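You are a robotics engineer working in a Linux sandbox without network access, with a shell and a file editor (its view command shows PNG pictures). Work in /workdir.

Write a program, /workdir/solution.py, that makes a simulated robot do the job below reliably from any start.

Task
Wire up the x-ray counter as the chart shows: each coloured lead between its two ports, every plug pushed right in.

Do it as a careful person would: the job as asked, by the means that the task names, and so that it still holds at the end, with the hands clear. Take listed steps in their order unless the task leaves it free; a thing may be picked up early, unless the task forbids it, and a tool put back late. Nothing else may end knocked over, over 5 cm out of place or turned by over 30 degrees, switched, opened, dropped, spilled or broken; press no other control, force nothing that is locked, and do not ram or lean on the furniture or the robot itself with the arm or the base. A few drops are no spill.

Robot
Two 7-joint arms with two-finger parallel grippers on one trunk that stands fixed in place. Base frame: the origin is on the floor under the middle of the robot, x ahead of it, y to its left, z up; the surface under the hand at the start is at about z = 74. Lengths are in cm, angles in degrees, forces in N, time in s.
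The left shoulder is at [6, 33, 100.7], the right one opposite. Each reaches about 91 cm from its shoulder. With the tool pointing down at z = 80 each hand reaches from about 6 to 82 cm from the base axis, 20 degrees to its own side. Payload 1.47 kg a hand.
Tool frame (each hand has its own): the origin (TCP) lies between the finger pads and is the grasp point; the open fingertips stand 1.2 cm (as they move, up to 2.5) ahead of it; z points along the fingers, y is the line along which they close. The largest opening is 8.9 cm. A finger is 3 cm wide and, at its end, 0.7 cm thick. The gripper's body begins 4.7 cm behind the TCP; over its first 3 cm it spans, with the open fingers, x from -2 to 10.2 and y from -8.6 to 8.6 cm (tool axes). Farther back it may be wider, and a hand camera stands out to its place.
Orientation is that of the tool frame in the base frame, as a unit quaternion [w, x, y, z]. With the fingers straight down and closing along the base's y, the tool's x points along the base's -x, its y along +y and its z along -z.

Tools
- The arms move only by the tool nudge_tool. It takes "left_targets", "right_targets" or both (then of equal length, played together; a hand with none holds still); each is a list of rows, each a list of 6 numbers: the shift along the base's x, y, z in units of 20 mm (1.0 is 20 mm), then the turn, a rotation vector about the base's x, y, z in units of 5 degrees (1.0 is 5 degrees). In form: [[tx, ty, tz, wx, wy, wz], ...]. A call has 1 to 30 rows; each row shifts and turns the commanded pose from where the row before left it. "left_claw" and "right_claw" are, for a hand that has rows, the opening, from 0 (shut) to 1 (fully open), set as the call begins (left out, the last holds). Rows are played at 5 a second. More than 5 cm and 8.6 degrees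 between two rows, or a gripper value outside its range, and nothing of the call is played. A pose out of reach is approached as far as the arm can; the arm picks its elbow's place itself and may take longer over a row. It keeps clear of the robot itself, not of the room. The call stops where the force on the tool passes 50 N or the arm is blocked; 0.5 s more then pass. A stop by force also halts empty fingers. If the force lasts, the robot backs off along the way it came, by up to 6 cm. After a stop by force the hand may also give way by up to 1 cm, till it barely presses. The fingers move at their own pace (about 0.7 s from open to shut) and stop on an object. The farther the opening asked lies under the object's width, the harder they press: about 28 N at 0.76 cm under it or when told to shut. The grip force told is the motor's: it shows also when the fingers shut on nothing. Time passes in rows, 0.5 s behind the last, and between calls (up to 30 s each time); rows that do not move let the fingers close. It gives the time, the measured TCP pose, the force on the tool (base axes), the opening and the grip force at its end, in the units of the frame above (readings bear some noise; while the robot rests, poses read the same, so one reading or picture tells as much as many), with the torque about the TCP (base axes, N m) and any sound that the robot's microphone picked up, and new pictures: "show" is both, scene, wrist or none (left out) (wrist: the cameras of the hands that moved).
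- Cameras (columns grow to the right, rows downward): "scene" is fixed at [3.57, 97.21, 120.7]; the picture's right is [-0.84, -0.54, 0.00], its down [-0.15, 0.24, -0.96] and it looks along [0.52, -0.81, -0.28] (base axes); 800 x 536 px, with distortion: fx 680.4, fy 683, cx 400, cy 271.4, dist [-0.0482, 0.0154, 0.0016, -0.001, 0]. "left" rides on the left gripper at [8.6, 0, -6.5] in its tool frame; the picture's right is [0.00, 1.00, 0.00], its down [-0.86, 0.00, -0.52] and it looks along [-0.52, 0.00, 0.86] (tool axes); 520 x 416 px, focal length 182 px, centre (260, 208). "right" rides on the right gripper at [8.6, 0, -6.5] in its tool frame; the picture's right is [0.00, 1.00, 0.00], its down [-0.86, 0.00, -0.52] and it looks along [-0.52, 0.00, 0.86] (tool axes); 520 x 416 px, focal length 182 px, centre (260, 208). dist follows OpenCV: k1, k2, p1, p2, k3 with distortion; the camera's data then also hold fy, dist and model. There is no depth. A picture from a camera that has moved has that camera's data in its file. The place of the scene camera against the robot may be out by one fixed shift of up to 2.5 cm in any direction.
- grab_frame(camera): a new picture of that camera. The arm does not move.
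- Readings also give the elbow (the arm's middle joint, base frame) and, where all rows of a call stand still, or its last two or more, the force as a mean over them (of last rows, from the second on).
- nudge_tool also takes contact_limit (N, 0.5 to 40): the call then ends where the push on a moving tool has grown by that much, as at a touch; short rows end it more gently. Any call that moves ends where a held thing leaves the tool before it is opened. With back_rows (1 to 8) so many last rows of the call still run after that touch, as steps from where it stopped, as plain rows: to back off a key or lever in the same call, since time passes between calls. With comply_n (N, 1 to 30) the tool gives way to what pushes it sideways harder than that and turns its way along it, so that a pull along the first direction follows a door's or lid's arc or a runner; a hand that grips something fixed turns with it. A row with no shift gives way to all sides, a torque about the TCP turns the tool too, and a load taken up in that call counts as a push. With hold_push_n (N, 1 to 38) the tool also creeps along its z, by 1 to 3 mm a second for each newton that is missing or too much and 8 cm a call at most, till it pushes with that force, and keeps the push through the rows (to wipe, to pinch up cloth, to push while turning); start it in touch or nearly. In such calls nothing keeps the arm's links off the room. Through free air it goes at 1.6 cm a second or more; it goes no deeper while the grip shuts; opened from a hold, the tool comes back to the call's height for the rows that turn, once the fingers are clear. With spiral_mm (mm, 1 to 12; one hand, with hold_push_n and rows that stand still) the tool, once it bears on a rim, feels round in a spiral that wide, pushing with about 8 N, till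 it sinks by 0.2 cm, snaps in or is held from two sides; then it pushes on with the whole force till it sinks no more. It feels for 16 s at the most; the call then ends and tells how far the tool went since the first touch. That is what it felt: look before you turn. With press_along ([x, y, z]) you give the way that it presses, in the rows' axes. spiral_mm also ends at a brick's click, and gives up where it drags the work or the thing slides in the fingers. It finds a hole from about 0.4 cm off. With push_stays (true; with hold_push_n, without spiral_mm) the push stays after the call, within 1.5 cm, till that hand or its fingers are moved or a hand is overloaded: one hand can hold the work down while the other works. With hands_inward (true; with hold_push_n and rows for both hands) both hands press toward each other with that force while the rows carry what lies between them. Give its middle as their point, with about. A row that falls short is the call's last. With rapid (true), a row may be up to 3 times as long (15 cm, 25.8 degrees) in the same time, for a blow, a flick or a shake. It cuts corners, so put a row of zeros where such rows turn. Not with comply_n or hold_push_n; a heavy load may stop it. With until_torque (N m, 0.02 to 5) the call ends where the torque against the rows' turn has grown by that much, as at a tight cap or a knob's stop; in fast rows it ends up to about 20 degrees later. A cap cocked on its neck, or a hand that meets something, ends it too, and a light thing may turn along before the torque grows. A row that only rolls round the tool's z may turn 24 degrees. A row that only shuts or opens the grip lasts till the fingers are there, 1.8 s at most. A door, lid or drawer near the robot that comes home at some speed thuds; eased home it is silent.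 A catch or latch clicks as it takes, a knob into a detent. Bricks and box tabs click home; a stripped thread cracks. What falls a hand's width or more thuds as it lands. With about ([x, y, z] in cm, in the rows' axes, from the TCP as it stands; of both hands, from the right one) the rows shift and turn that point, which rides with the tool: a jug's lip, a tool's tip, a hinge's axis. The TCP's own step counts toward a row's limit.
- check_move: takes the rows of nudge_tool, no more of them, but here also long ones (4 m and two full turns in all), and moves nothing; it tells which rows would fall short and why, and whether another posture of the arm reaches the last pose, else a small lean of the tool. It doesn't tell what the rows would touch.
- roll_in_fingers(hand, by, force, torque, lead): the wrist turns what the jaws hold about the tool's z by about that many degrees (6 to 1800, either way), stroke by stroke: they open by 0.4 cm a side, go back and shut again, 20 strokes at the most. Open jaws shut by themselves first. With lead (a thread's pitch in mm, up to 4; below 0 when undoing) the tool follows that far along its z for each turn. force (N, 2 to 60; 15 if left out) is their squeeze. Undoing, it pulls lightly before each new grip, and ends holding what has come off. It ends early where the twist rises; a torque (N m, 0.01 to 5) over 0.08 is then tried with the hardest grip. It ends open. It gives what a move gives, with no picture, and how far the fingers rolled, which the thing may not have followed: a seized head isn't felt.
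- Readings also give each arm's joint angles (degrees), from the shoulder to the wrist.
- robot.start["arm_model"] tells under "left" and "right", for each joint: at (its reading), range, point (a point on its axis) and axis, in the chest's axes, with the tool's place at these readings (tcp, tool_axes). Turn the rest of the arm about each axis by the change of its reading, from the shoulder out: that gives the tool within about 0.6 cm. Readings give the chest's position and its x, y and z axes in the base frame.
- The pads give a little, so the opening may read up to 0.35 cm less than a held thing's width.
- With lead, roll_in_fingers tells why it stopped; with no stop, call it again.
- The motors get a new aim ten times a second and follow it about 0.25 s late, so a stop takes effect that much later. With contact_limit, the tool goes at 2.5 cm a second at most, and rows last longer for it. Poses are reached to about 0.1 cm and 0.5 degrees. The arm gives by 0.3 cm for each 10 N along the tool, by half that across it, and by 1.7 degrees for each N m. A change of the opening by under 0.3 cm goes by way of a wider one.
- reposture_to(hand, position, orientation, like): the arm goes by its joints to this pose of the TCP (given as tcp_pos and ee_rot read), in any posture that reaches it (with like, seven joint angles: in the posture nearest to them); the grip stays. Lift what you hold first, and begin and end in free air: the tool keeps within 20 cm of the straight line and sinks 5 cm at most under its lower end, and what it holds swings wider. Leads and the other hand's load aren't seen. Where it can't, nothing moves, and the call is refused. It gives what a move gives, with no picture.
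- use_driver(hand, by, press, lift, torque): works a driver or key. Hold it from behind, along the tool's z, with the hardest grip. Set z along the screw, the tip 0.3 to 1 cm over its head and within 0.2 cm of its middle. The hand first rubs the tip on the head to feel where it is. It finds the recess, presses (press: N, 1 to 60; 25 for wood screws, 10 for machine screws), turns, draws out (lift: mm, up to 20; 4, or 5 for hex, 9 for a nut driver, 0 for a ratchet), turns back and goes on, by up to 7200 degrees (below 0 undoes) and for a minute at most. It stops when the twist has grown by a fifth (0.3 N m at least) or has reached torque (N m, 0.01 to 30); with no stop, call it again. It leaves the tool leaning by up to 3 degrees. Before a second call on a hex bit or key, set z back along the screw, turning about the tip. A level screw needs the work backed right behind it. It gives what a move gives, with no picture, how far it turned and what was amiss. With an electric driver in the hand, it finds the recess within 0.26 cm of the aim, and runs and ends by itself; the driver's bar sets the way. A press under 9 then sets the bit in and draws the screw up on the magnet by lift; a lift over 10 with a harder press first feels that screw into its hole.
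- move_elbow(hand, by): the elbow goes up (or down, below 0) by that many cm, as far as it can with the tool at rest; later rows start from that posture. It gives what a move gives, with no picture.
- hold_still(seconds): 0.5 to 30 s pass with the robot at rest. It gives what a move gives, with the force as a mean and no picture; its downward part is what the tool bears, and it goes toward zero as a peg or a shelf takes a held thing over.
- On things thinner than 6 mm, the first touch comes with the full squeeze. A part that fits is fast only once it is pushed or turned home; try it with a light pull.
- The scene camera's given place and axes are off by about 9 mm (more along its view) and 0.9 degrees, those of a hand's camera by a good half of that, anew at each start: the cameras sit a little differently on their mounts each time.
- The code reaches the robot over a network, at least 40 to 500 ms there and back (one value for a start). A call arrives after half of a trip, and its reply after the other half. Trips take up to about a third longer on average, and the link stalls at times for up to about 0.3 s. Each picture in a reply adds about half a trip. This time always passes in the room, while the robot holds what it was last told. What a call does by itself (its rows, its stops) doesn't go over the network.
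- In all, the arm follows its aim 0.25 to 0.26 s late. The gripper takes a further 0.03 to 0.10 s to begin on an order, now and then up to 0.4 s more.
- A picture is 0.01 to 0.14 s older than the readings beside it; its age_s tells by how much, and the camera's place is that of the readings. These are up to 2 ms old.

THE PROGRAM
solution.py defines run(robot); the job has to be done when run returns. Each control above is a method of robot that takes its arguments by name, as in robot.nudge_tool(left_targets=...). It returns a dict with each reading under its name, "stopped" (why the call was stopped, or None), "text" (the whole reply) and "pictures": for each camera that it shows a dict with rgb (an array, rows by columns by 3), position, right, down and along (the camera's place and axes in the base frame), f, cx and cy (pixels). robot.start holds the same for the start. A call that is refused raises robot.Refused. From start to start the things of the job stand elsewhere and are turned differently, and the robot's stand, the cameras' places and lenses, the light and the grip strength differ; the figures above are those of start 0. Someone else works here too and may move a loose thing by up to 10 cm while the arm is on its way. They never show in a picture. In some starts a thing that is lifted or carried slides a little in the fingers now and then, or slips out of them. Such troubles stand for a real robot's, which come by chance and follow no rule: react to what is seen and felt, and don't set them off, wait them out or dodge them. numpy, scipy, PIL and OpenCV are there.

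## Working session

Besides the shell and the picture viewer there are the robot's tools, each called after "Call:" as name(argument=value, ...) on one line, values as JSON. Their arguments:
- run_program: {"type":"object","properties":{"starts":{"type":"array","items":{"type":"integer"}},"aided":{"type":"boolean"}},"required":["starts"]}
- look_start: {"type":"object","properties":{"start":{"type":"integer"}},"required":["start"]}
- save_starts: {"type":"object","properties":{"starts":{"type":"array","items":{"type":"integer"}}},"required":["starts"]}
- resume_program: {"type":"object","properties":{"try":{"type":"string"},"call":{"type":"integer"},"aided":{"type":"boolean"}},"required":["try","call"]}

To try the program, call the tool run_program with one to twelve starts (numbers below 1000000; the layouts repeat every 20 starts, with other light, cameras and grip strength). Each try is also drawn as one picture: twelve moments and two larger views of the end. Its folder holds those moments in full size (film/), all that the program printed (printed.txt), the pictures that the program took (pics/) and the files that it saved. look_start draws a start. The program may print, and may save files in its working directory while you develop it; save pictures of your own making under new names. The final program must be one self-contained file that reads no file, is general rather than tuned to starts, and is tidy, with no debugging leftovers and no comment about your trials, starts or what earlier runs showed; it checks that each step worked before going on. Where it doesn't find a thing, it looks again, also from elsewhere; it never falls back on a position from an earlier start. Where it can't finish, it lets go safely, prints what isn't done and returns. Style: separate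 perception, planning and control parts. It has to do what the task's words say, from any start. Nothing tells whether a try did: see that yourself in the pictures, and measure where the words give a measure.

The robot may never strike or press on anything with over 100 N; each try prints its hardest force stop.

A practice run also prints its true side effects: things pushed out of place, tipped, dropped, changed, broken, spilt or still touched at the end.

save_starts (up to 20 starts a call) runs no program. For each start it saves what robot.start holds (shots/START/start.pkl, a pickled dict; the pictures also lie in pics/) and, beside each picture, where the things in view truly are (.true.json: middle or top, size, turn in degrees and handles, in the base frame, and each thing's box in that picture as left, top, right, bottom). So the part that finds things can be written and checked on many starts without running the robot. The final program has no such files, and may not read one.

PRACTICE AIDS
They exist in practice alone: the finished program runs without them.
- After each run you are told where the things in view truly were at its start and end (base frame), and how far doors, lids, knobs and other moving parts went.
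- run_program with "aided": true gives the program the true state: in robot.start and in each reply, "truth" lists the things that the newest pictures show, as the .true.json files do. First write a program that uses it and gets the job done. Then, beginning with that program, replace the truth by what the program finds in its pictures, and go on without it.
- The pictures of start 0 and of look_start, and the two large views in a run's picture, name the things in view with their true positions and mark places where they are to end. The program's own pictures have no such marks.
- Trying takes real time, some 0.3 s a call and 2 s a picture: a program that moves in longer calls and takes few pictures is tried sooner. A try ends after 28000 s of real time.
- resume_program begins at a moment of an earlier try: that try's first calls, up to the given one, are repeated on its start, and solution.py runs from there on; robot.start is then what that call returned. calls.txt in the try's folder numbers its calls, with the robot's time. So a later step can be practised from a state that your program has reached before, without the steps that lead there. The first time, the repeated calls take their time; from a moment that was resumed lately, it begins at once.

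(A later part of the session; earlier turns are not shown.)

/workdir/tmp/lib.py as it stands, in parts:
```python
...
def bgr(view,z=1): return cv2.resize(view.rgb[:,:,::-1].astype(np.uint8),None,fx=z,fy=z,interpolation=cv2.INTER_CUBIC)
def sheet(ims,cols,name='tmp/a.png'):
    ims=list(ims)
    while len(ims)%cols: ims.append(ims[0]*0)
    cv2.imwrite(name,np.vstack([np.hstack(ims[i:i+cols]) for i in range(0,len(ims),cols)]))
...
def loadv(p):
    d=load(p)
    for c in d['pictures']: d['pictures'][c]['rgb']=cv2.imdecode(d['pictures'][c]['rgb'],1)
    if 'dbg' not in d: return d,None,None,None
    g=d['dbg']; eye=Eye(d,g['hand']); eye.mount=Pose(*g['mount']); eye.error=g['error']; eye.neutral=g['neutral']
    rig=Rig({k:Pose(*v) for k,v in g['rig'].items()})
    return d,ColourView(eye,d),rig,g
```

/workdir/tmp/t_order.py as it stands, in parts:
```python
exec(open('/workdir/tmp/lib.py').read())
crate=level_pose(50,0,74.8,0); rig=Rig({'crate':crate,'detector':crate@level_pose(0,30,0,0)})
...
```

```bash
cd /workdir && sed -n 1,200p runs/009_start8/log.txt | cut -c1-190
```

```text
    1 t   5.2 l n10 p[-15.18  43.89  22.86] a[31.4 -0.1 -0.1] F[ 0.5  0.8 -0.5] w2.44 g0 ey48   
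    2 t   9.6 r n10 p[-10.45  -0.19  20.74] a[ 1.4 21.8  0.2] F[ 0.3  0.6 -0.2] w2.48 g0 ey-38  PIC 002 
# find_unit 7 [-0.82  0.19  0.  ] 0.1
# find_unit 2 [ 0.   -0.59  0.  ] 0.1
    3 t  12.4 r n 8 p[-7.78  1.13 13.56] a[ 16.4  39.2 -20.1] F[0.1 0.1 0. ] w2.48 g0 ey-32  PIC 003 
# calibrate right [ 0.03  0.56  0.02 -0.35 -0.58 -0.02] miss 0.02 [48.98 -7.31 74.79] 1.52 n 9
    4 t  15.9 r n12 p[-9.26  0.79 14.41] a[-28.5  34.1  20. ] F[ 0.1 -0.1  0. ] w2.48 g0 ey-34  PIC 004 
# calibrate right [ 0.04  0.53  0.07 -0.42 -0.54 -0.05] miss 0.03 [49.02 -7.28 74.76] 1.56 n 7
    5 t  19.1 r n10 p[-5.65  0.1  20.59] a[1.6 8.  0. ] F[-0.1 -0.   0.2] w2.48 g0 ey-33  PIC 005 
# calibrate right [ 0.02  0.53  0.08 -0.42 -0.51 -0.06] miss 0.03 [49.02 -7.28 74.76] 1.59 n 7
    6 t  22.0 r n 9 p[-14.98 -25.94  22.95] a[-28.2   0.1   0. ] F[-0.5 -0.7 -0.2] w2.48 g0 ey-46   
    7 t  26.4 l n11 p[-10.44  13.22  21.21] a[ 1.6 22.1 -0.1] F[ 0.2 -0.5 -0.2] w2.44 g0 ey34  PIC 007 
# find_unit 7 [0.37 0.18 0.  ] 0.8
# find_unit 2 [-0.  -0.9  0. ] -0.2
    8 t  29.2 l n 8 p[-7.97 11.87 13.39] a[-12.6  39.2  20.1] F[ 0.1 -0.3 -0.2] w2.44 g0 ey29  PIC 008 
# calibrate left [-0.27 -0.07 -0.24 -0.46 -0.08  0.39] miss 0.03 [49.5  -7.66 74.5 ] 1.66 n 9
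    9 t  32.7 l n12 p[-8.64 12.76 14.61] a[ 32.4  33.8 -20. ] F[-0.1 -0.1  0.1] w2.44 g0 ey30  PIC 009 
# calibrate left [ 0.02 -0.14 -0.8  -0.55  0.16  0.36] miss 0.06 [49.1  -7.25 74.77] 1.83 n 7
   10 t  36.0 l n10 p[-4.66 13.13 20.42] a[ 1.9  7.9 -0.2] F[-0.1  0.1 -0.1] w2.44 g0 ey31  PIC 010 
# calibrate left [ 0.09 -0.05 -0.88 -0.46  0.02  0.38] miss 0.10 [49.   -7.25 74.86] 1.75 n 8
# read_chart {'red': ['DETECTOR HV', 'HV SUPPLY OUT'], 'green': ['DETECTOR SIGNAL', 'AMPLIFIER IN'], 'blue': ['ANALYSER IN', 'AMPLIFIER OUT'], 'yellow': ['ANALYSER OUT', 'COUNTER IN']}
   11 t  41.8 l n11 p[ 6.5  37.17 38.27] a[13.8 41.9  0.1] F[0.4 0.4 0.2] w2.44 g0 ey34  PIC 011 
# read_chart {'red': ['DETECTOR HV', 'HV SUPPLY OUT'], 'green': ['DETECTOR SIGNAL', 'AMPLIFIER IN'], 'blue': ['ANALYSER IN', 'AMPLIFIER OUT'], 'yellow': ['ANALYSER OUT', 'COUNTER IN']}
===== search 
   12 t  45.9 l n11 p[-6.5  19.89 21.23] a[ 1.7 -9.6  0. ] F[ 0.  -0.4 -0.2] w2.44 g0 ey31  PIC 012 
# find_loose_plugs red (-9.74,-5.76,0.70) y-90 p0.0; (-9.73,37.79,0.70) y90 p0.0
# find_loose_plugs green (-17.13,40.30,0.70) y91 p0.0
# find_loose_plugs blue (-6.05,-16.72,0.70) y-90 p0.0; (-6.02,22.75,0.70) y90 p0.0
# find_loose_plugs yellow (-13.45,-13.74,0.70) y-90 p0.0; (-13.42,25.80,0.70) y90 p0.0
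   13 t  52.1 l n 9 p[-6.82 41.95 21.26] a[  2.1 -10.2  -0. ] F[-0.1  0.4  0.2] w2.44 g0 ey36  PIC 013 
# find_loose_plugs red (-9.72,37.81,0.70) y90 p0.0
# find_loose_plugs green (-17.11,40.30,0.70) y90 p0.0
# find_loose_plugs blue (-6.05,22.76,0.70) y90 p0.0
# find_loose_plugs yellow (-13.44,25.80,0.70) y91 p0.0
   14 t  57.2 l n 7 p[-15.07  44.12  22.94] a[31.8 -0.  -0.1] F[-0.3  0.2 -0. ] w2.44 g0 ey38   
   15 t  61.4 r n10 p[-6.74 -2.07 21.2 ] a[  1.5 -10.1   0.1] F[-0.1  0.1  0.2] w2.48 g0 ey-30  PIC 015 
# find_loose_plugs red (-9.79,37.72,0.70) y90 p0.0; (-9.78,-5.76,0.70) y-90 p0.0
# find_loose_plugs green (-17.19,-22.22,0.70) y-90 p0.0
# find_loose_plugs blue (-6.09,22.71,0.70) y90 p0.0; (-6.07,-16.72,0.70) y-90 p0.0
# find_loose_plugs yellow (-13.47,-13.75,0.70) y-90 p0.0; (-13.48,25.71,0.70) y90 p0.0
===== drag red left 17.0
   16 t  69.0 r n 9 p[-15.   -26.01  23.17] a[-28.5  -0.    0.1] F[-0.5 -0.6  0.1] w2.48 g0 ey-41   
   17 t  73.6 l n12 p[-11.6   44.33  11.21] a[91.6  0.   0.2] F[ 0.3 -0.2 -0.1] w2.44 g0 ey29  PIC 017 
# find_loose_plugs red (-9.75,37.82,0.70) y90 p0.0
   18 t  76.6 l n 6 p[-20.8   44.64  11.21] a[91.6  0.2 -0. ] F[-0.9  0.   0. ] w2.44 g0 ey26  PIC 018 
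# fit_plug red flat=False (-9.76,37.82,0.71) y90 p0.0 [0.94 0.94] T[-0.    0.04 -0.07] tilt 90
# fit_plug red flat=True (-9.76,37.82,0.70) y90 p0.0 [0.94 0.94] T[-0.01  0.04 -0.06] tilt 90
# plan_grasp open 2.5 sb 2.60 h 2.20 tilt 16.0 bite 0.63 roll 0 cost -2.89
   19 t  80.7 l n10 p[-9.82 35.31  5.88] a[92.1 16.  -0.2] F[-0.  -0.2 -0.3] w2.44 g0 ey29  PIC 019 
# fit_plug red flat=False (-9.75,37.83,0.70) y90 p0.5 [0.93 0.94 0.93] T[-0.01  0.04 -0.06] tilt 90
# fit_plug red flat=True (-9.75,37.82,0.70) y90 p0.0 [0.94 0.94 0.92] T[-0.01  0.04 -0.06] tilt 90
# plan_grasp open 2.5 sb 2.60 h 2.20 tilt 16.0 bite 0.63 roll 0 cost -2.89
   20 t  83.9 l n 4 p[-9.66 35.18  4.29] a[91.4 15.6  0.1] F[-0.   0.1 -0.1] w2.44 g0 ey31   
   21 t  86.1 l n 7 p[-9.73 35.29  2.92] a[91.5 16.1  0.1] F[0.  0.3 0.4] w2.44 g0 ey32 {'contact_limit': 4.0}  
   22 t  87.7 l n 2 p[-9.72 35.29  2.92] a[92.  16.1  0. ] F[0.4 0.2 0. ] w1.38 g28 ey32   
   23 t  89.3 l n 4 p[-9.63 35.19  4.85] a[91.5 16.  -0.1] F[-0.2 -0.3  0.1] w1.38 g28 ey30   
   24 t  91.3 l n 5 p[-9.68 35.09 10.4 ] a[91.5 16.  -0.1] F[-0.1 -0.1  0. ] w1.38 g28 ey28   
   25 t  94.8 l n13 p[-9.8  52.43  3.75] a[92.  16.3 -0. ] F[ 0.4  0.  -0.3] w1.38 g28 ey33   
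   26 t  97.2 l n 9 p[-9.68 52.19  2.13] a[92.  16.1  0.4] F[-0.1  0.7 -0.2] w1.38 g28 ey35 {'contact_limit': 3.0}  ['stopped in row 8 (left hand): TOUCH']
   27 t  98.7 l n 2 p[-9.68 52.18  2.13] a[92.  16.1  0.4] F[-0.1 -0.2 -0. ] w2.49 g0 ey35   
   28 t 101.0 l n 7 p[-9.76 52.12 10.4 ] a[92.  16.1  0.4] F[-0.2  0.1  0. ] w2.49 g0 ey28   
   29 t 105.0 l n16 p[-6.69 29.26 21.15] a[  1.7 -10.1  -0.1] F[ 0.3 -0.2  0. ] w2.49 g0 ey32  PIC 029 
# find_loose_plugs red (-10.54,11.25,0.70) y-91 p0.0; (-8.77,54.72,-0.10) y80 p0.0
# find_loose_plugs green (-17.12,40.31,0.70) y90 p0.0
# find_loose_plugs blue (-6.02,22.77,0.70) y90 p0.0; (-6.11,-16.69,0.70) y-91 p0.0
# find_loose_plugs yellow (-13.44,25.82,0.70) y90 p0.0
===== connect yellow ANALYSER OUT left y25.8
   30 t 111.2 l n16 p[-15.33  32.68  11.38] a[91.9  0.2  0.1] F[-0.   0.1 -0. ] w2.49 g0 ey28  PIC 030 
# find_loose_plugs yellow (-13.44,25.82,0.70) y90 p0.0
   31 t 113.9 l n 6 p[-24.48  32.69  11.16] a[92.1 -0.4 -0.1] F[-0.5 -0.2 -0.1] w2.49 g0 ey31  PIC 031 
# fit_plug yellow flat=False (-13.44,25.82,0.70) y90 p0.3 [0.94 0.94] T[-0.02 -0.05 -0.05] tilt 90
# fit_plug yellow flat=True (-13.44,25.82,0.70) y90 p0.0 [0.94 0.94] T[-0.02 -0.05 -0.06] tilt 90
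# plan_grasp open 2.5 sb 2.60 h 2.20 tilt 16.0 bite 0.63 roll 0 cost -2.89
   32 t 117.6 l n10 p[-13.4   23.18   5.87] a[91.5 16.3  0.1] F[ 0.3 -0.1 -0.5] w2.49 g0 ey27  PIC 032 
# fit_plug yellow flat=False (-13.43,25.82,0.68) y90 p0.3 [0.94 0.94 0.93] T[-0.03 -0.05 -0.03] tilt 90
# fit_plug yellow flat=True (-13.44,25.81,0.70) y90 p0.0 [0.94 0.94 0.93] T[-0.02 -0.04 -0.06] tilt 90
# plan_grasp open 2.5 sb 2.60 h 2.20 tilt 16.0 bite 0.63 roll 0 cost -2.89
   33 t 120.2 l n 4 p[-13.49  23.24   4.2 ] a[91.8 16.1 -0.1] F[-0.1  0.   0. ] w2.49 g0 ey25   
   34 t 122.4 l n 7 p[-13.5   23.21   3.02] a[91.8 16.1 -0.1] F[-0.1  0.1 -0.2] w2.49 g0 ey23 {'contact_limit': 4.0}  
   35 t 123.8 l n 2 p[-13.5   23.23   3.01] a[91.8 15.9  0.2] F[ 0.1 -0.1 -0.1] w1.42 g28 ey23   
   36 t 125.4 l n 4 p[-13.38  23.13   4.99] a[91.8 15.9  0.2] F[-0.3  0.  -0.2] w1.42 g28 ey26   
   37 t 127.4 l n 5 p[-13.53  23.25  10.47] a[91.8 15.9  0.2] F[0.  0.  0.3] w1.42 g28 ey26   
   38 t 132.8 l n23 p[-5.28  1.92  7.31] a[ 1.6 16.  -0.2] F[-0.1 -0.1 -0.3] w1.42 g28 ey30  PIC 038 
        truth-believed [-0.04 -0.03 -0.06] tilt 90 believed pitch 0.1
# sits_as_gripped True d 0.07 0.05 -0.3 px 0.1 agree 0.95
# port_shift ANALYSER OUT [-0.03 -0.01  0.  ]
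   39 t 134.5 l n 3 p[-4.23  2.09  7.31] a[ 2.1 16.  -0.2] F[ 0.4  0.2 -0.1] w1.42 g28 ey31   
   40 t 137.5 l n14 p[-3.21  2.27  7.29] a[ 1.7 15.8 -0. ] F[-1.   0.5  0.8] w1.42 g28 ey31 {'contact_limit': 4.0}  ['stopped in row 11 (left hand): TOUCH']
   41 t 140.7 l n12 p[-2.43  2.12  7.39] a[ 1.2 14.1  0.5] F[-15.8   2.9  -1.5] w1.42 g28 ey31 {'hold_push_n': 20.0}  ['heard: snap']
   42 t 142.5 l n 5 p[-2.45  2.13  7.36] a[ 1.4 14.8  0.2] F[-9.7  0.7 -2.7] w1.42 g28 ey31   
   43 t 144.3 l n 5 p[-2.47  2.15  7.36] a[ 1.5 15.3 -0.1] F[-3.2 -1.9 -3.2] w1.42 g28 ey30   
   44 t 146.1 l n 2 p[-2.47  2.15  7.36] a[ 1.5 15.3 -0.1] F[-0.2  0.1 -0.2] w2.49 g0 ey30   
   45 t 148.1 l n 6 p[-3.33  2.29 10.46] a[ 1.5 15.7  0.2] F[-0.3  0.4  0.1] w2.49 g0 ey31   
   46 t 150.4 l n 7 p[-6.73  9.51 21.38] a[  2.  -10.2  -0.1] F[-0.1  0.2  0.3] w2.49 g0 ey38  PIC 046 
# plug_gap yellow y2 gap -0.0 agree 0.89 T[-0.    0.05 -0.06] tilt 89
# find_loose_plugs red (-10.69,11.26,0.70) y-93 p0.0; (-8.88,54.82,-0.10) y83 p0.0
# find_loose_plugs green (-17.13,-22.19,0.70) y-90 p0.0; (-17.08,40.32,0.70) y90 p0.0
# find_loose_plugs blue (-6.01,-16.68,0.70) y-90 p0.0; (-5.98,22.76,0.70) y90 p0.0
# find_loose_plugs yellow (-8.69,-12.23,0.70) y-63 p0.0
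===== connect blue ANALYSER IN left y22.8
   47 t 157.3 l n16 p[-7.93 29.53 11.15] a[91.2  0.1 -0.1] F[ 0.   0.1 -0.1] w2.49 g0 ey44  PIC 047 
# find_loose_plugs blue (-6.04,22.81,0.70) y90 p0.0
   48 t 160.0 l n 6 p[-16.85  29.69  11.48] a[92.1  0.4  0.1] F[-0.1  0.6  0.1] w2.49 g0 ey50  PIC 048 
# fit_plug blue flat=False (-6.06,22.81,0.80) y90 p1.2 [0.93 0.93] T[ 0.04  0.04 -0.13] tilt 90
# fit_plug blue flat=True (-6.03,22.81,0.70) y90 p0.0 [0.93 0.93] T[ 0.01  0.04 -0.06] tilt 90
# plan_grasp open 2.0 sb 2.60 h 2.35 tilt 16.0 bite 0.48 roll -5 cost -2.15
   49 t 163.8 l n10 p[-6.63 20.24  5.92] a[91.7 15.7 -4.8] F[ 0.2 -0.3 -0.7] w1.96 g0 ey23  PIC 049 
# fit_plug blue flat=False (-6.03,22.80,0.70) y90 p-0.3 [0.93 0.93 0.91] T[ 0.01  0.04 -0.06] tilt 90
# fit_plug blue flat=True (-6.03,22.80,0.70) y90 p0.0 [0.93 0.93 0.91] T[ 0.01  0.04 -0.06] tilt 90
# plan_grasp open 2.0 sb 2.60 h 2.35 tilt 16.0 bite 0.48 roll -5 cost -2.15
   50 t 166.3 l n 4 p[-6.42 20.25  4.37] a[91.8 15.9 -5.2] F[ 0.2 -0.3 -0.2] w1.96 g0 ey22   
   51 t 168.5 l n 7 p[-6.19 20.15  3.01] a[91.8 16.4 -4.8] F[-0.1  0.2 -0. ] w1.96 g0 ey20 {'contact_limit': 4.0}  
   52 t 169.9 l n 2 p[-6.19 20.15  3.  ] a[91.8 16.4 -4.8] F[ 0.2  0.  -0.1] w1.42 g28 ey20   
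   53 t 171.7 l n 5 p[-6.37 20.19  5.07] a[91.8 15.9 -5.3] F[-0.  -0.1 -0.2] w1.42 g28 ey22   
   54 t 173.7 l n 5 p[-6.41 20.15 10.43] a[91.8 15.9 -5.3] F[-0.   0.1  0.1] w1.42 g28 ey27   
   55 t 179.9 l n26 p[-5.51  6.23  7.3 ] a[ 1.9 16.2  0.1] F[-0.   0.4  0.1] w1.42 g28 ey21  PIC 055 
        truth-believed [-0.02  0.05 -0.05] tilt 90 believed pitch -0.2
# sits_as_gripped True d -0.00 0.05 -1.3 px 0.0 agree 0.94
# port_shift ANALYSER IN [0.07 0.02 0.  ]
   56 t 181.8 l n 3 p[-4.33  6.38  7.35] a[ 1.9 16.2  0.1] F[ 0.1 -0.3  0.2] w1.42 g28 ey20   
   57 t 184.5 l n14 p[-3.38  6.4   7.32] a[ 1.9 16.2  0.1] F[ 0.5 -0.1 -0.4] w1.42 g28 ey20 {'contact_limit': 4.0}  ['stopped in row 10 (left hand): TOUCH']
   58 t 195.6 l n 5 p[-2.59  6.54  7.4 ] a[ 1.6 12.6 -3.2] F[-7.6 -1.1  0. ] w1.42 g28 ey20 {'hold_push_n': 10.0, 'spiral_mm': 6.0}  ['the left tool went since the first touch: [0.69, 0.19, 
   59 t 198.8 l n12 p[-2.36  6.45  7.32] a[ 1.3 11.1 -2.5] F[-18.4   2.3   1.5] w1.42 g28 ey20 {'hold_push_n': 20.0}  
   60 t 200.7 l n 5 p[-2.39  6.47  7.3 ] a[ 1.2 11.9 -2.9] F[-4.9 -0.8 -3.1] w1.42 g27 ey20   
   61 t 202.4 l n 5 p[-2.4   6.47  7.3 ] a[ 1.4 12.1 -2.9] F[-1.9 -1.1 -3.2] w1.42 g28 ey20   
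   62 t 204.3 l n 2 p[-2.4   6.48  7.31] a[ 1.4 12.  -2.9] F[-0.3  0.1 -0.1] w2.49 g0 ey20   
   63 t 206.3 l n 6 p[-3.16  6.51 10.35] a[ 1.4 12.4 -3.4] F[-0.1  0.3  0. ] w2.49 g0 ey22   
   64 t 208.5 l n 7 p[-6.52 11.78 21.23] a[ 1.6 -9.9  0. ] F[-0.5  0.2  0.1] w2.49 g0 ey27  PIC 064 
# plug_gap yellow y2 gap 0.04 agree 0.88 T[ 0.03  0.03 -0.06] tilt 90
# find_loose_plugs red (-9.13,54.76,-0.10) y82 p0.0; (-10.59,11.24,0.70) y-93 p0.0
# find_loose_plugs green (-17.17,-22.18,0.70) y-90 p0.0; (-17.12,40.30,0.70) y91 p0.0
# find_loose_plugs blue (-1.28,-13.98,0.70) y-55 p0.0
# find_loose_plugs yellow (-8.65,-12.26,0.70) y-59 p0.0
===== connect green AMPLIFIER IN right y-22.2
   65 t 214.2 l n11 p[-15.27  43.95  23.17] a[32.   0.1  0.1] F[-0.6  0.5 -0.2] w2.49 g0 ey49   
   66 t 218.9 r n12 p[-19.16 -28.94  11.32] a[-88.5  -0.    0. ] F[-0.1 -0.4 -0.2] w2.48 g0 ey-32  PIC 066 
# find_loose_plugs green (-17.11,-22.26,0.70) y-90 p0.0
   67 t 221.7 r n 6 p[-28.4  -29.03  11.07] a[-88.5  -0.    0. ] F[-0.6 -0.9 -0.1] w2.48 g0 ey-37  PIC 067 
# fit_plug green flat=False (-17.12,-22.27,0.73) y-90 p0.6 [0.92 0.94] T[0.01 0.02 0.03] tilt 90
# fit_plug green flat=True (-17.11,-22.27,0.70) y-90 p0.0 [0.92 0.94] T[0.   0.01 0.04] tilt 90
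# plan_grasp open 2.5 sb 2.60 h 2.20 tilt 16.0 bite 0.63 roll 0 cost -2.89
   68 t 225.5 r n10 p[-16.87 -19.66   6.09] a[-88.1  15.9  -0.1] F[ 0.1  0.2 -0.1] w2.48 g0 ey-34  PIC 068 
# fit_plug green flat=False (-17.10,-22.26,0.69) y-90 p-0.3 [0.92 0.94 0.93] T[0.   0.01 0.04] tilt 90
# fit_plug green flat=True (-17.10,-22.26,0.70) y-90 p0.0 [0.92 0.94 0.92] T[0.   0.01 0.04] tilt 90
# plan_grasp open 2.5 sb 2.60 h 2.20 tilt 16.0 bite 0.63 roll 0 cost -2.89
   69 t 228.3 r n 4 p[-17.22 -19.77   4.23] a[-88.  16.  -0.] F[0.  0.3 0.3] w2.48 g0 ey-34   
   70 t 229.7 r n 3 p[-17.02 -19.79   4.19] a[-88.6  16.   -0.1] F[-0. -0. -0.] w2.48 g0 ey-34   
   71 t 231.1 r n 3 p[-17.18 -19.59   4.19] a[-88.1  16.4   0.3] F[ 0.  -0.2 -0.3] w2.48 g0 ey-34   
   72 t 233.3 r n 7 p[-17.08 -19.7    2.99] a[-88.1  15.9  -0.1] F[ 0.  0. -0.] w2.48 g0 ey-33 {'contact_limit': 4.0}  
   73 t 234.7 r n 2 p[-17.08 -19.7    2.98] a[-88.1  15.9  -0.1] F[-0.1  0.2 -0. ] w1.40 g28 ey-33   
   74 t 236.3 r n 4 p[-17.14 -19.61   4.91] a[-88.4  15.9   0.1] F[-0.   0.2 -0. ] w1.40 g28 ey-34   
   75 t 238.3 r n 5 p[-17.18 -19.59  10.45] a[-88.6  15.8   0.1] F[-0.1 -0.1  0.4] w1.40 g28 ey-36   
   76 t 243.8 r n23 p[-5.46 -2.22  7.15] a[ 1.8 16.2 -0. ] F[ 0.  -0.  -0.3] w1.40 g28 ey-29  PIC 076 
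        truth-believed [ 0.   -0.08  0.06] tilt 90 believed pitch 0.3
# sits_as_gripped True d -0.07 0.12 -4.1 px -0.0 agree 0.90
# port_shift AMPLIFIER IN [-0.04  0.03  0.  ]
   77 t 245.5 r n 3 p[-4.13 -2.13  7.35] a[ 1.3 15.7  0.1] F[ 0.6 -0.2 -0.3] w1.40 g28 ey-29   
   78 t 248.1 r n13 p[-3.21 -2.15  7.31] a[ 1.9 15.6  0.1] F[0.7 0.6 0.3] w1.40 g28 ey-28 {'contact_limit': 4.0}  ['stopped in row 9 (right hand): TOUCH']
   79 t 261.5 r n 5 p[-2.45 -2.26  7.32] a[ 1.4 14.   3.6] F[-7.8  0.4  1.3] w1.40 g28 ey-29 {'hold_push_n': 10.0, 'spiral_mm': 6.0}  ['the right tool went since the first touch: [0.61, -0.0
   80 t 264.7 r n12 p[-2.26 -2.24  7.3 ] a[ 1.7 12.4  3.2] F[-19.   -2.7   4.1] w1.40 g28 ey-28 {'hold_push_n': 20.0}  
   81 t 266.5 r n 5 p[-2.29 -2.24  7.25] a[ 1.4 13.5  3.6] F[-5.1 -0.7  0.9] w1.40 g28 ey-29   
   82 t 268.3 r n 5 p[-2.27 -2.25  7.23] a[ 1.2 13.6  3.7] F[ 0.1  0.3 -2.8] w1.40 g28 ey-29   
   83 t 269.7 r n 2 p[-2.26 -2.27  7.35] a[ 1.2 13.6  3.7] F[-0.   0.1 -0.2] w2.50 g0 ey-28   
   84 t 271.7 r n 6 p[-3.29 -2.25 10.37] a[ 1.2 13.6  3.7] F[ 0.5 -0.5  0.1] w2.50 g0 ey-30   
   85 t 273.9 r n 7 p[-6.58 -0.69 20.96] a[ 1.8 -9.5  0.2] F[-0.1 -0.   0.3] w2.50 g0 ey-30  PIC 085 
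# plug_gap green y-2 gap -0.1 agree 0.88 T[0.06 0.05 0.04] tilt 90
# plug_gap blue y6 gap -0.14 agree 0.86 T[0.09 0.05 0.04] tilt 90
# find_loose_plugs red (-10.51,11.21,0.70) y-92 p0.0
# find_loose_plugs blue (-1.27,-14.10,0.70) y-55 p0.0
# find_loose_plugs yellow (-8.59,-12.35,0.70) y-59 p0.0
===== connect blue AMPLIFIER OUT right y-14.1
   86 t 278.6 r n11 p[  0.8  -20.86  22.29] a[-53.2  -0.1  -0.1] F[ 0.  -0.2  0.4] w2.50 g0 ey-33  PIC 086 
# find_loose_plugs blue (-1.19,-14.09,0.70) y-54 p0.0
   87 t 281.6 r n 7 p[ -6.13 -26.05  11.41] a[-52.4  -0.2  -0.1] F[-0.1 -0.2 -0.2] w2.50 g0 ey-34  PIC 087 
# fit_plug blue flat=False (-1.20,-14.11,0.71) y-54 p0.4 [0.89 0.93] T[-0.06  0.    0.04] tilt 90
# fit_plug blue flat=True (-1.20,-14.11,0.70) y-54 p0.0 [0.89 0.93] T[-0.06  0.    0.04] tilt 90
# plan_grasp open 2.0 sb 3.20 h 2.66 tilt 32.0 bite 0.28 roll 12 cost 2.41
   88 t 287.7 r n14 p[ -3.77 -12.36   6.11] a[-52.1  32.4  12.1] F[ 0.2  0.2 -0. ] w1.98 g0 ey-31  PIC 088 
# fit_plug blue flat=False (-1.19,-14.08,0.62) y-53 p-1.7 [0.89 0.93 0.92] T[-0.05 -0.01  0.07] tilt 90
# fit_plug blue flat=True (-1.20,-14.10,0.70) y-54 p0.0 [0.89 0.93 0.91] T[-0.05 -0.    0.04] tilt 90
# plan_grasp open 2.0 sb 3.20 h 2.69 tilt 16.0 bite 0.14 roll 17 cost 2.30
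   89 t 292.2 r n 8 p[ -4.16 -12.29   4.53] a[-52.1  15.8  16.9] F[-0.2  0.4  0. ] w1.98 g0 ey-32   
   90 t 293.6 r n 3 p[ -4.03 -12.19   4.55] a[-52.1  15.8  16.9] F[ 0.  -0.1  0. ] w1.98 g0 ey-32   
   91 t 295.8 r n 7 p[ -3.7 -12.    3.2] a[-51.8  16.3  16.9] F[-0.5 -0.8  1.2] w1.98 g0 ey-32 {'contact_limit': 4.0}  ['stopped in row 7 (right hand): TOUCH']
   92 t 297.2 r n 2 p[ -3.69 -11.99   3.19] a[-51.8  16.3  16.9] F[0. 0. 0.] w1.25 g28 ey-32   
   93 t 299.0 r n 5 p[ -4.14 -12.41   5.15] a[-51.8  16.3  16.9] F[-0.3  0.3 -0.2] w1.25 g28 ey-32   
!! connect HITCH the blue plug needs another grip
===== recover 
   94 t 301.0 r n 5 p[ -4.22 -12.43  10.54] a[-52.   16.3  16.9] F[-0.3  0.  -0.4] w1.25 g28 ey-31   
   95 t 304.6 r n14 p[-13.08 -12.39  11.94] a[ 1.3 -0.2  0.3] F[ 0.1  0.2 -0.2] w1.25 g28 ey-36  PIC 095 
        truth-believed [-0.02 -0.04  0.07] tilt 73 believed pitch -16.5
# plan_resting_place (-9.00,-15.41,0.70) y0 p0.0
   96 t 307.9 r n10 p[-12.08 -15.32   4.89] a[ 1.6 16.2 -0.1] F[ 0.2 -0.2 -0.2] w1.25 g28 ey-33   
   97 t 309.4 r n 8 p[-12.11 -15.44   4.43] a[ 1.6 16.2 -0.1] F[ 0.3 -1.1 -0.4] w1.25 g28 ey-33 {'contact_limit': 3.0}  ['stopped in row 3 (right hand): TOUCH']
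   98 t 310.8 r n 2 p[-12.12 -15.44   4.43] a[ 1.6 16.2 -0.1] F[-0.   0.  -0.1] w2.49 g0 ey-32   
   99 t 312.9 r n 6 p[-12.06 -15.32  10.44] a[ 1.6 16.2 -0.1] F[-0.  -0.1  0. ] w2.49 g0 ey-36   
  100 t 315.4 r n 8 p[-10.29  -0.04  20.97] a[ 1.7 22.1 -0.1] F[-0.2  0.5  0.5] w2.49 g0 ey-35  PIC 100 
# find_unit 4 [ 0.1  -0.01  0.  ] 0.0
# find_unit 2 [ 0.04 -0.02  0.  ] -0.2
  101 t 318.2 r n 8 p[ -6.67 -15.75  21.32] a[  1.7 -10.1   0. ] F[ 0.1 -0.2  0.1] w2.49 g0 ey-33  PIC 101 
```

```bash
cd /workdir && cat dev/kin.py; ls runs/009_start8/*.pkl | tr '\n' ' '
```

```text
import pickle,numpy as np,sys
sys.path.insert(0,'/workdir/dev')
from base import *
class Kin:
    def __init__(s,m,chest=(0,0,100.7)):
        s.m=m; s.at=np.array(m['at']); s.P=np.array(m['point'])+chest; s.A=np.array(m['axis']); s.t=np.array(m['tcp'])+chest; s.R=np.array(m['tool_axes']).T
    def fk(s,q):
        R=np.eye(3); o=np.zeros(3); P=[];A=[]
        for i in range(7):
            p=R@s.P[i]+o; a=R@s.A[i]; P.append(p);A.append(a)
            D=Rot.from_rotvec(a*np.radians(q[i]-s.at[i])).as_matrix()
            R=D@R; o=D@(o-p)+p
        return R@s.t+o,R@s.R,np.array(P),np.array(A)
    def jac(s,q):
        t,R,P,A=s.fk(q)
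        return t,R,np.vstack([np.cross(A,t-P).T,A.T])
    def go(s,q,p,R,n=30):
        q=np.array(q,float); t0,R0,_,_=s.fk(q); w=Rot.from_matrix(R@R0.T).as_rotvec(); out=[]
        for k in range(1,n+1):
            tt=t0+(p-t0)*k/n; RR=Rot.from_rotvec(w*k/n).as_matrix()@R0
            for _ in range(2):
                t,Rc,J=s.jac(q)
                q=q+np.degrees(np.linalg.pinv(J)@np.r_[tt-t,Rot.from_matrix(RR@Rc.T).as_rotvec()])
            out.append(q)
        return np.array(out)
    def swivel(s,q):
        _,_,P,A=s.fk(q); sh=P[1]; el=P[3]; wr=P[5]
        n=(wr-sh)/np.linalg.norm(wr-sh); side=np.cross([0,0,1],n); side/=np.linalg.norm(side); up=np.cross(n,side)
        return np.degrees(np.arctan2((el-sh)@side,(el-sh)@up))
runs/009_start8/v002.pkl runs/009_start8/v003.pkl runs/009_start8/v004.pkl runs/009_start8/v005.pkl runs/009_start8/v007.pkl runs/009_start8/v008.pkl runs/009_start8/v009.pkl runs/009_start8/v010.pkl runs/009_start8/v011.pkl runs/009_start8/v012.pkl runs/009_start8/v013.pkl runs/009_start8/v015.pkl runs/009_start8/v017.pkl runs/009_start8/v018.pkl runs/009_start8/v019.pkl runs/009_start8/v029.pkl runs/009_start8/v030.pkl runs/009_start8/v031.pkl runs/009_start8/v032.pkl runs/009_start8/v038.pkl runs/009_start8/v046.pkl runs/009_start8/v047.pkl runs/009_start8/v048.pkl runs/009_start8/v049.pkl runs/009_start8/v055.pkl runs/009_start8/v064.pkl runs/009_start8/v066.pkl runs/009_start8/v067.pkl runs/009_start8/v068.pkl runs/009_start8/v076.pkl runs/009_start8/v085.pkl runs/009_start8/v086.pkl runs/009_start8/v087.pkl runs/009_start8/v088.pkl runs/009_start8/v095.pkl runs/009_start8/v100.pkl runs/009_start8/v101.pkl runs/009_start8/v102.pkl runs/009_start8/v103.pkl runs/009_start8/v104.pkl runs/009_start8/v110.pkl runs/009_start8/v119.pkl runs/009_start8/v120.pkl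 runs/009_start8/v121.pkl runs/009_start8/v122.pkl runs/009_start8/v128.pkl runs/009_start8/v137.pkl runs/009_start8/v138.pkl runs/009_start8/v139.pkl runs/009_start8/v140.pkl runs/009_start8/v146.pkl runs/009_start8/v154.pkl runs/009_start8/v156.pkl runs/009_start8/v157.pkl runs/009_start8/v158.pkl runs/009_start8/v165.pkl runs/009_start8/v172.pkl runs/009_start8/v173.pkl runs/009_start8/v174.pkl runs/009_start8/v175.pkl runs/009_start8/v176.pkl runs/009_start8/v177.pkl runs/009_start8/v178.pkl runs/009_start8/v179.pkl runs/009_start8/v180.pkl runs/009_start8/v181.pkl runs/009_start8/v182.pkl runs/009_start8/v183.pkl runs/009_start8/v184.pkl runs/009_start8/v185.pkl runs/009_start8/v186.pkl runs/009_start8/v187.pkl runs/009_start8/v188.pkl runs/009_start8/v189.pkl runs/009_start8/v190.pkl runs/009_start8/v191.pkl runs/009_start8/v192.pkl runs/009_start8/v193.pkl runs/009_start8/v194.pkl runs/009_start8/v195.pkl runs/009_start8/v196.pkl runs/009_start8/v197.pkl runs/009_start8/v198.pkl runs/009_start8/v199.pkl runs/009_start8/v200.pkl runs/009_start8/v202.pkl 
```

```bash
cd /workdir && cat > tmp/t_show.py <<'E'
exec(open('/workdir/tmp/lib.py').read())
run=sys.argv[1]; ims=[]
z=float(os.environ.get('Z',1.5))
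for n in sys.argv[2:]:
    d,v,rig,g=loadv(f'runs/{run}/v{int(n):03d}.pkl')
    if v is None:
        c=list(d['pictures'])[0]; im=cv2.resize(d['pictures'][c]['rgb'][:,:,::-1].copy(),None,fx=z,fy=z)
    else: im=bgr(v,z)
    im=np.ascontiguousarray(im); cv2.putText(im,n,(5,20),0,0.7,(255,255,255),2); ims.append(im)
sheet(ims,int(os.environ.get('C',2)))
E
python tmp/t_show.py 009_start8 29 46 64 85
```

```text
(no output)
```

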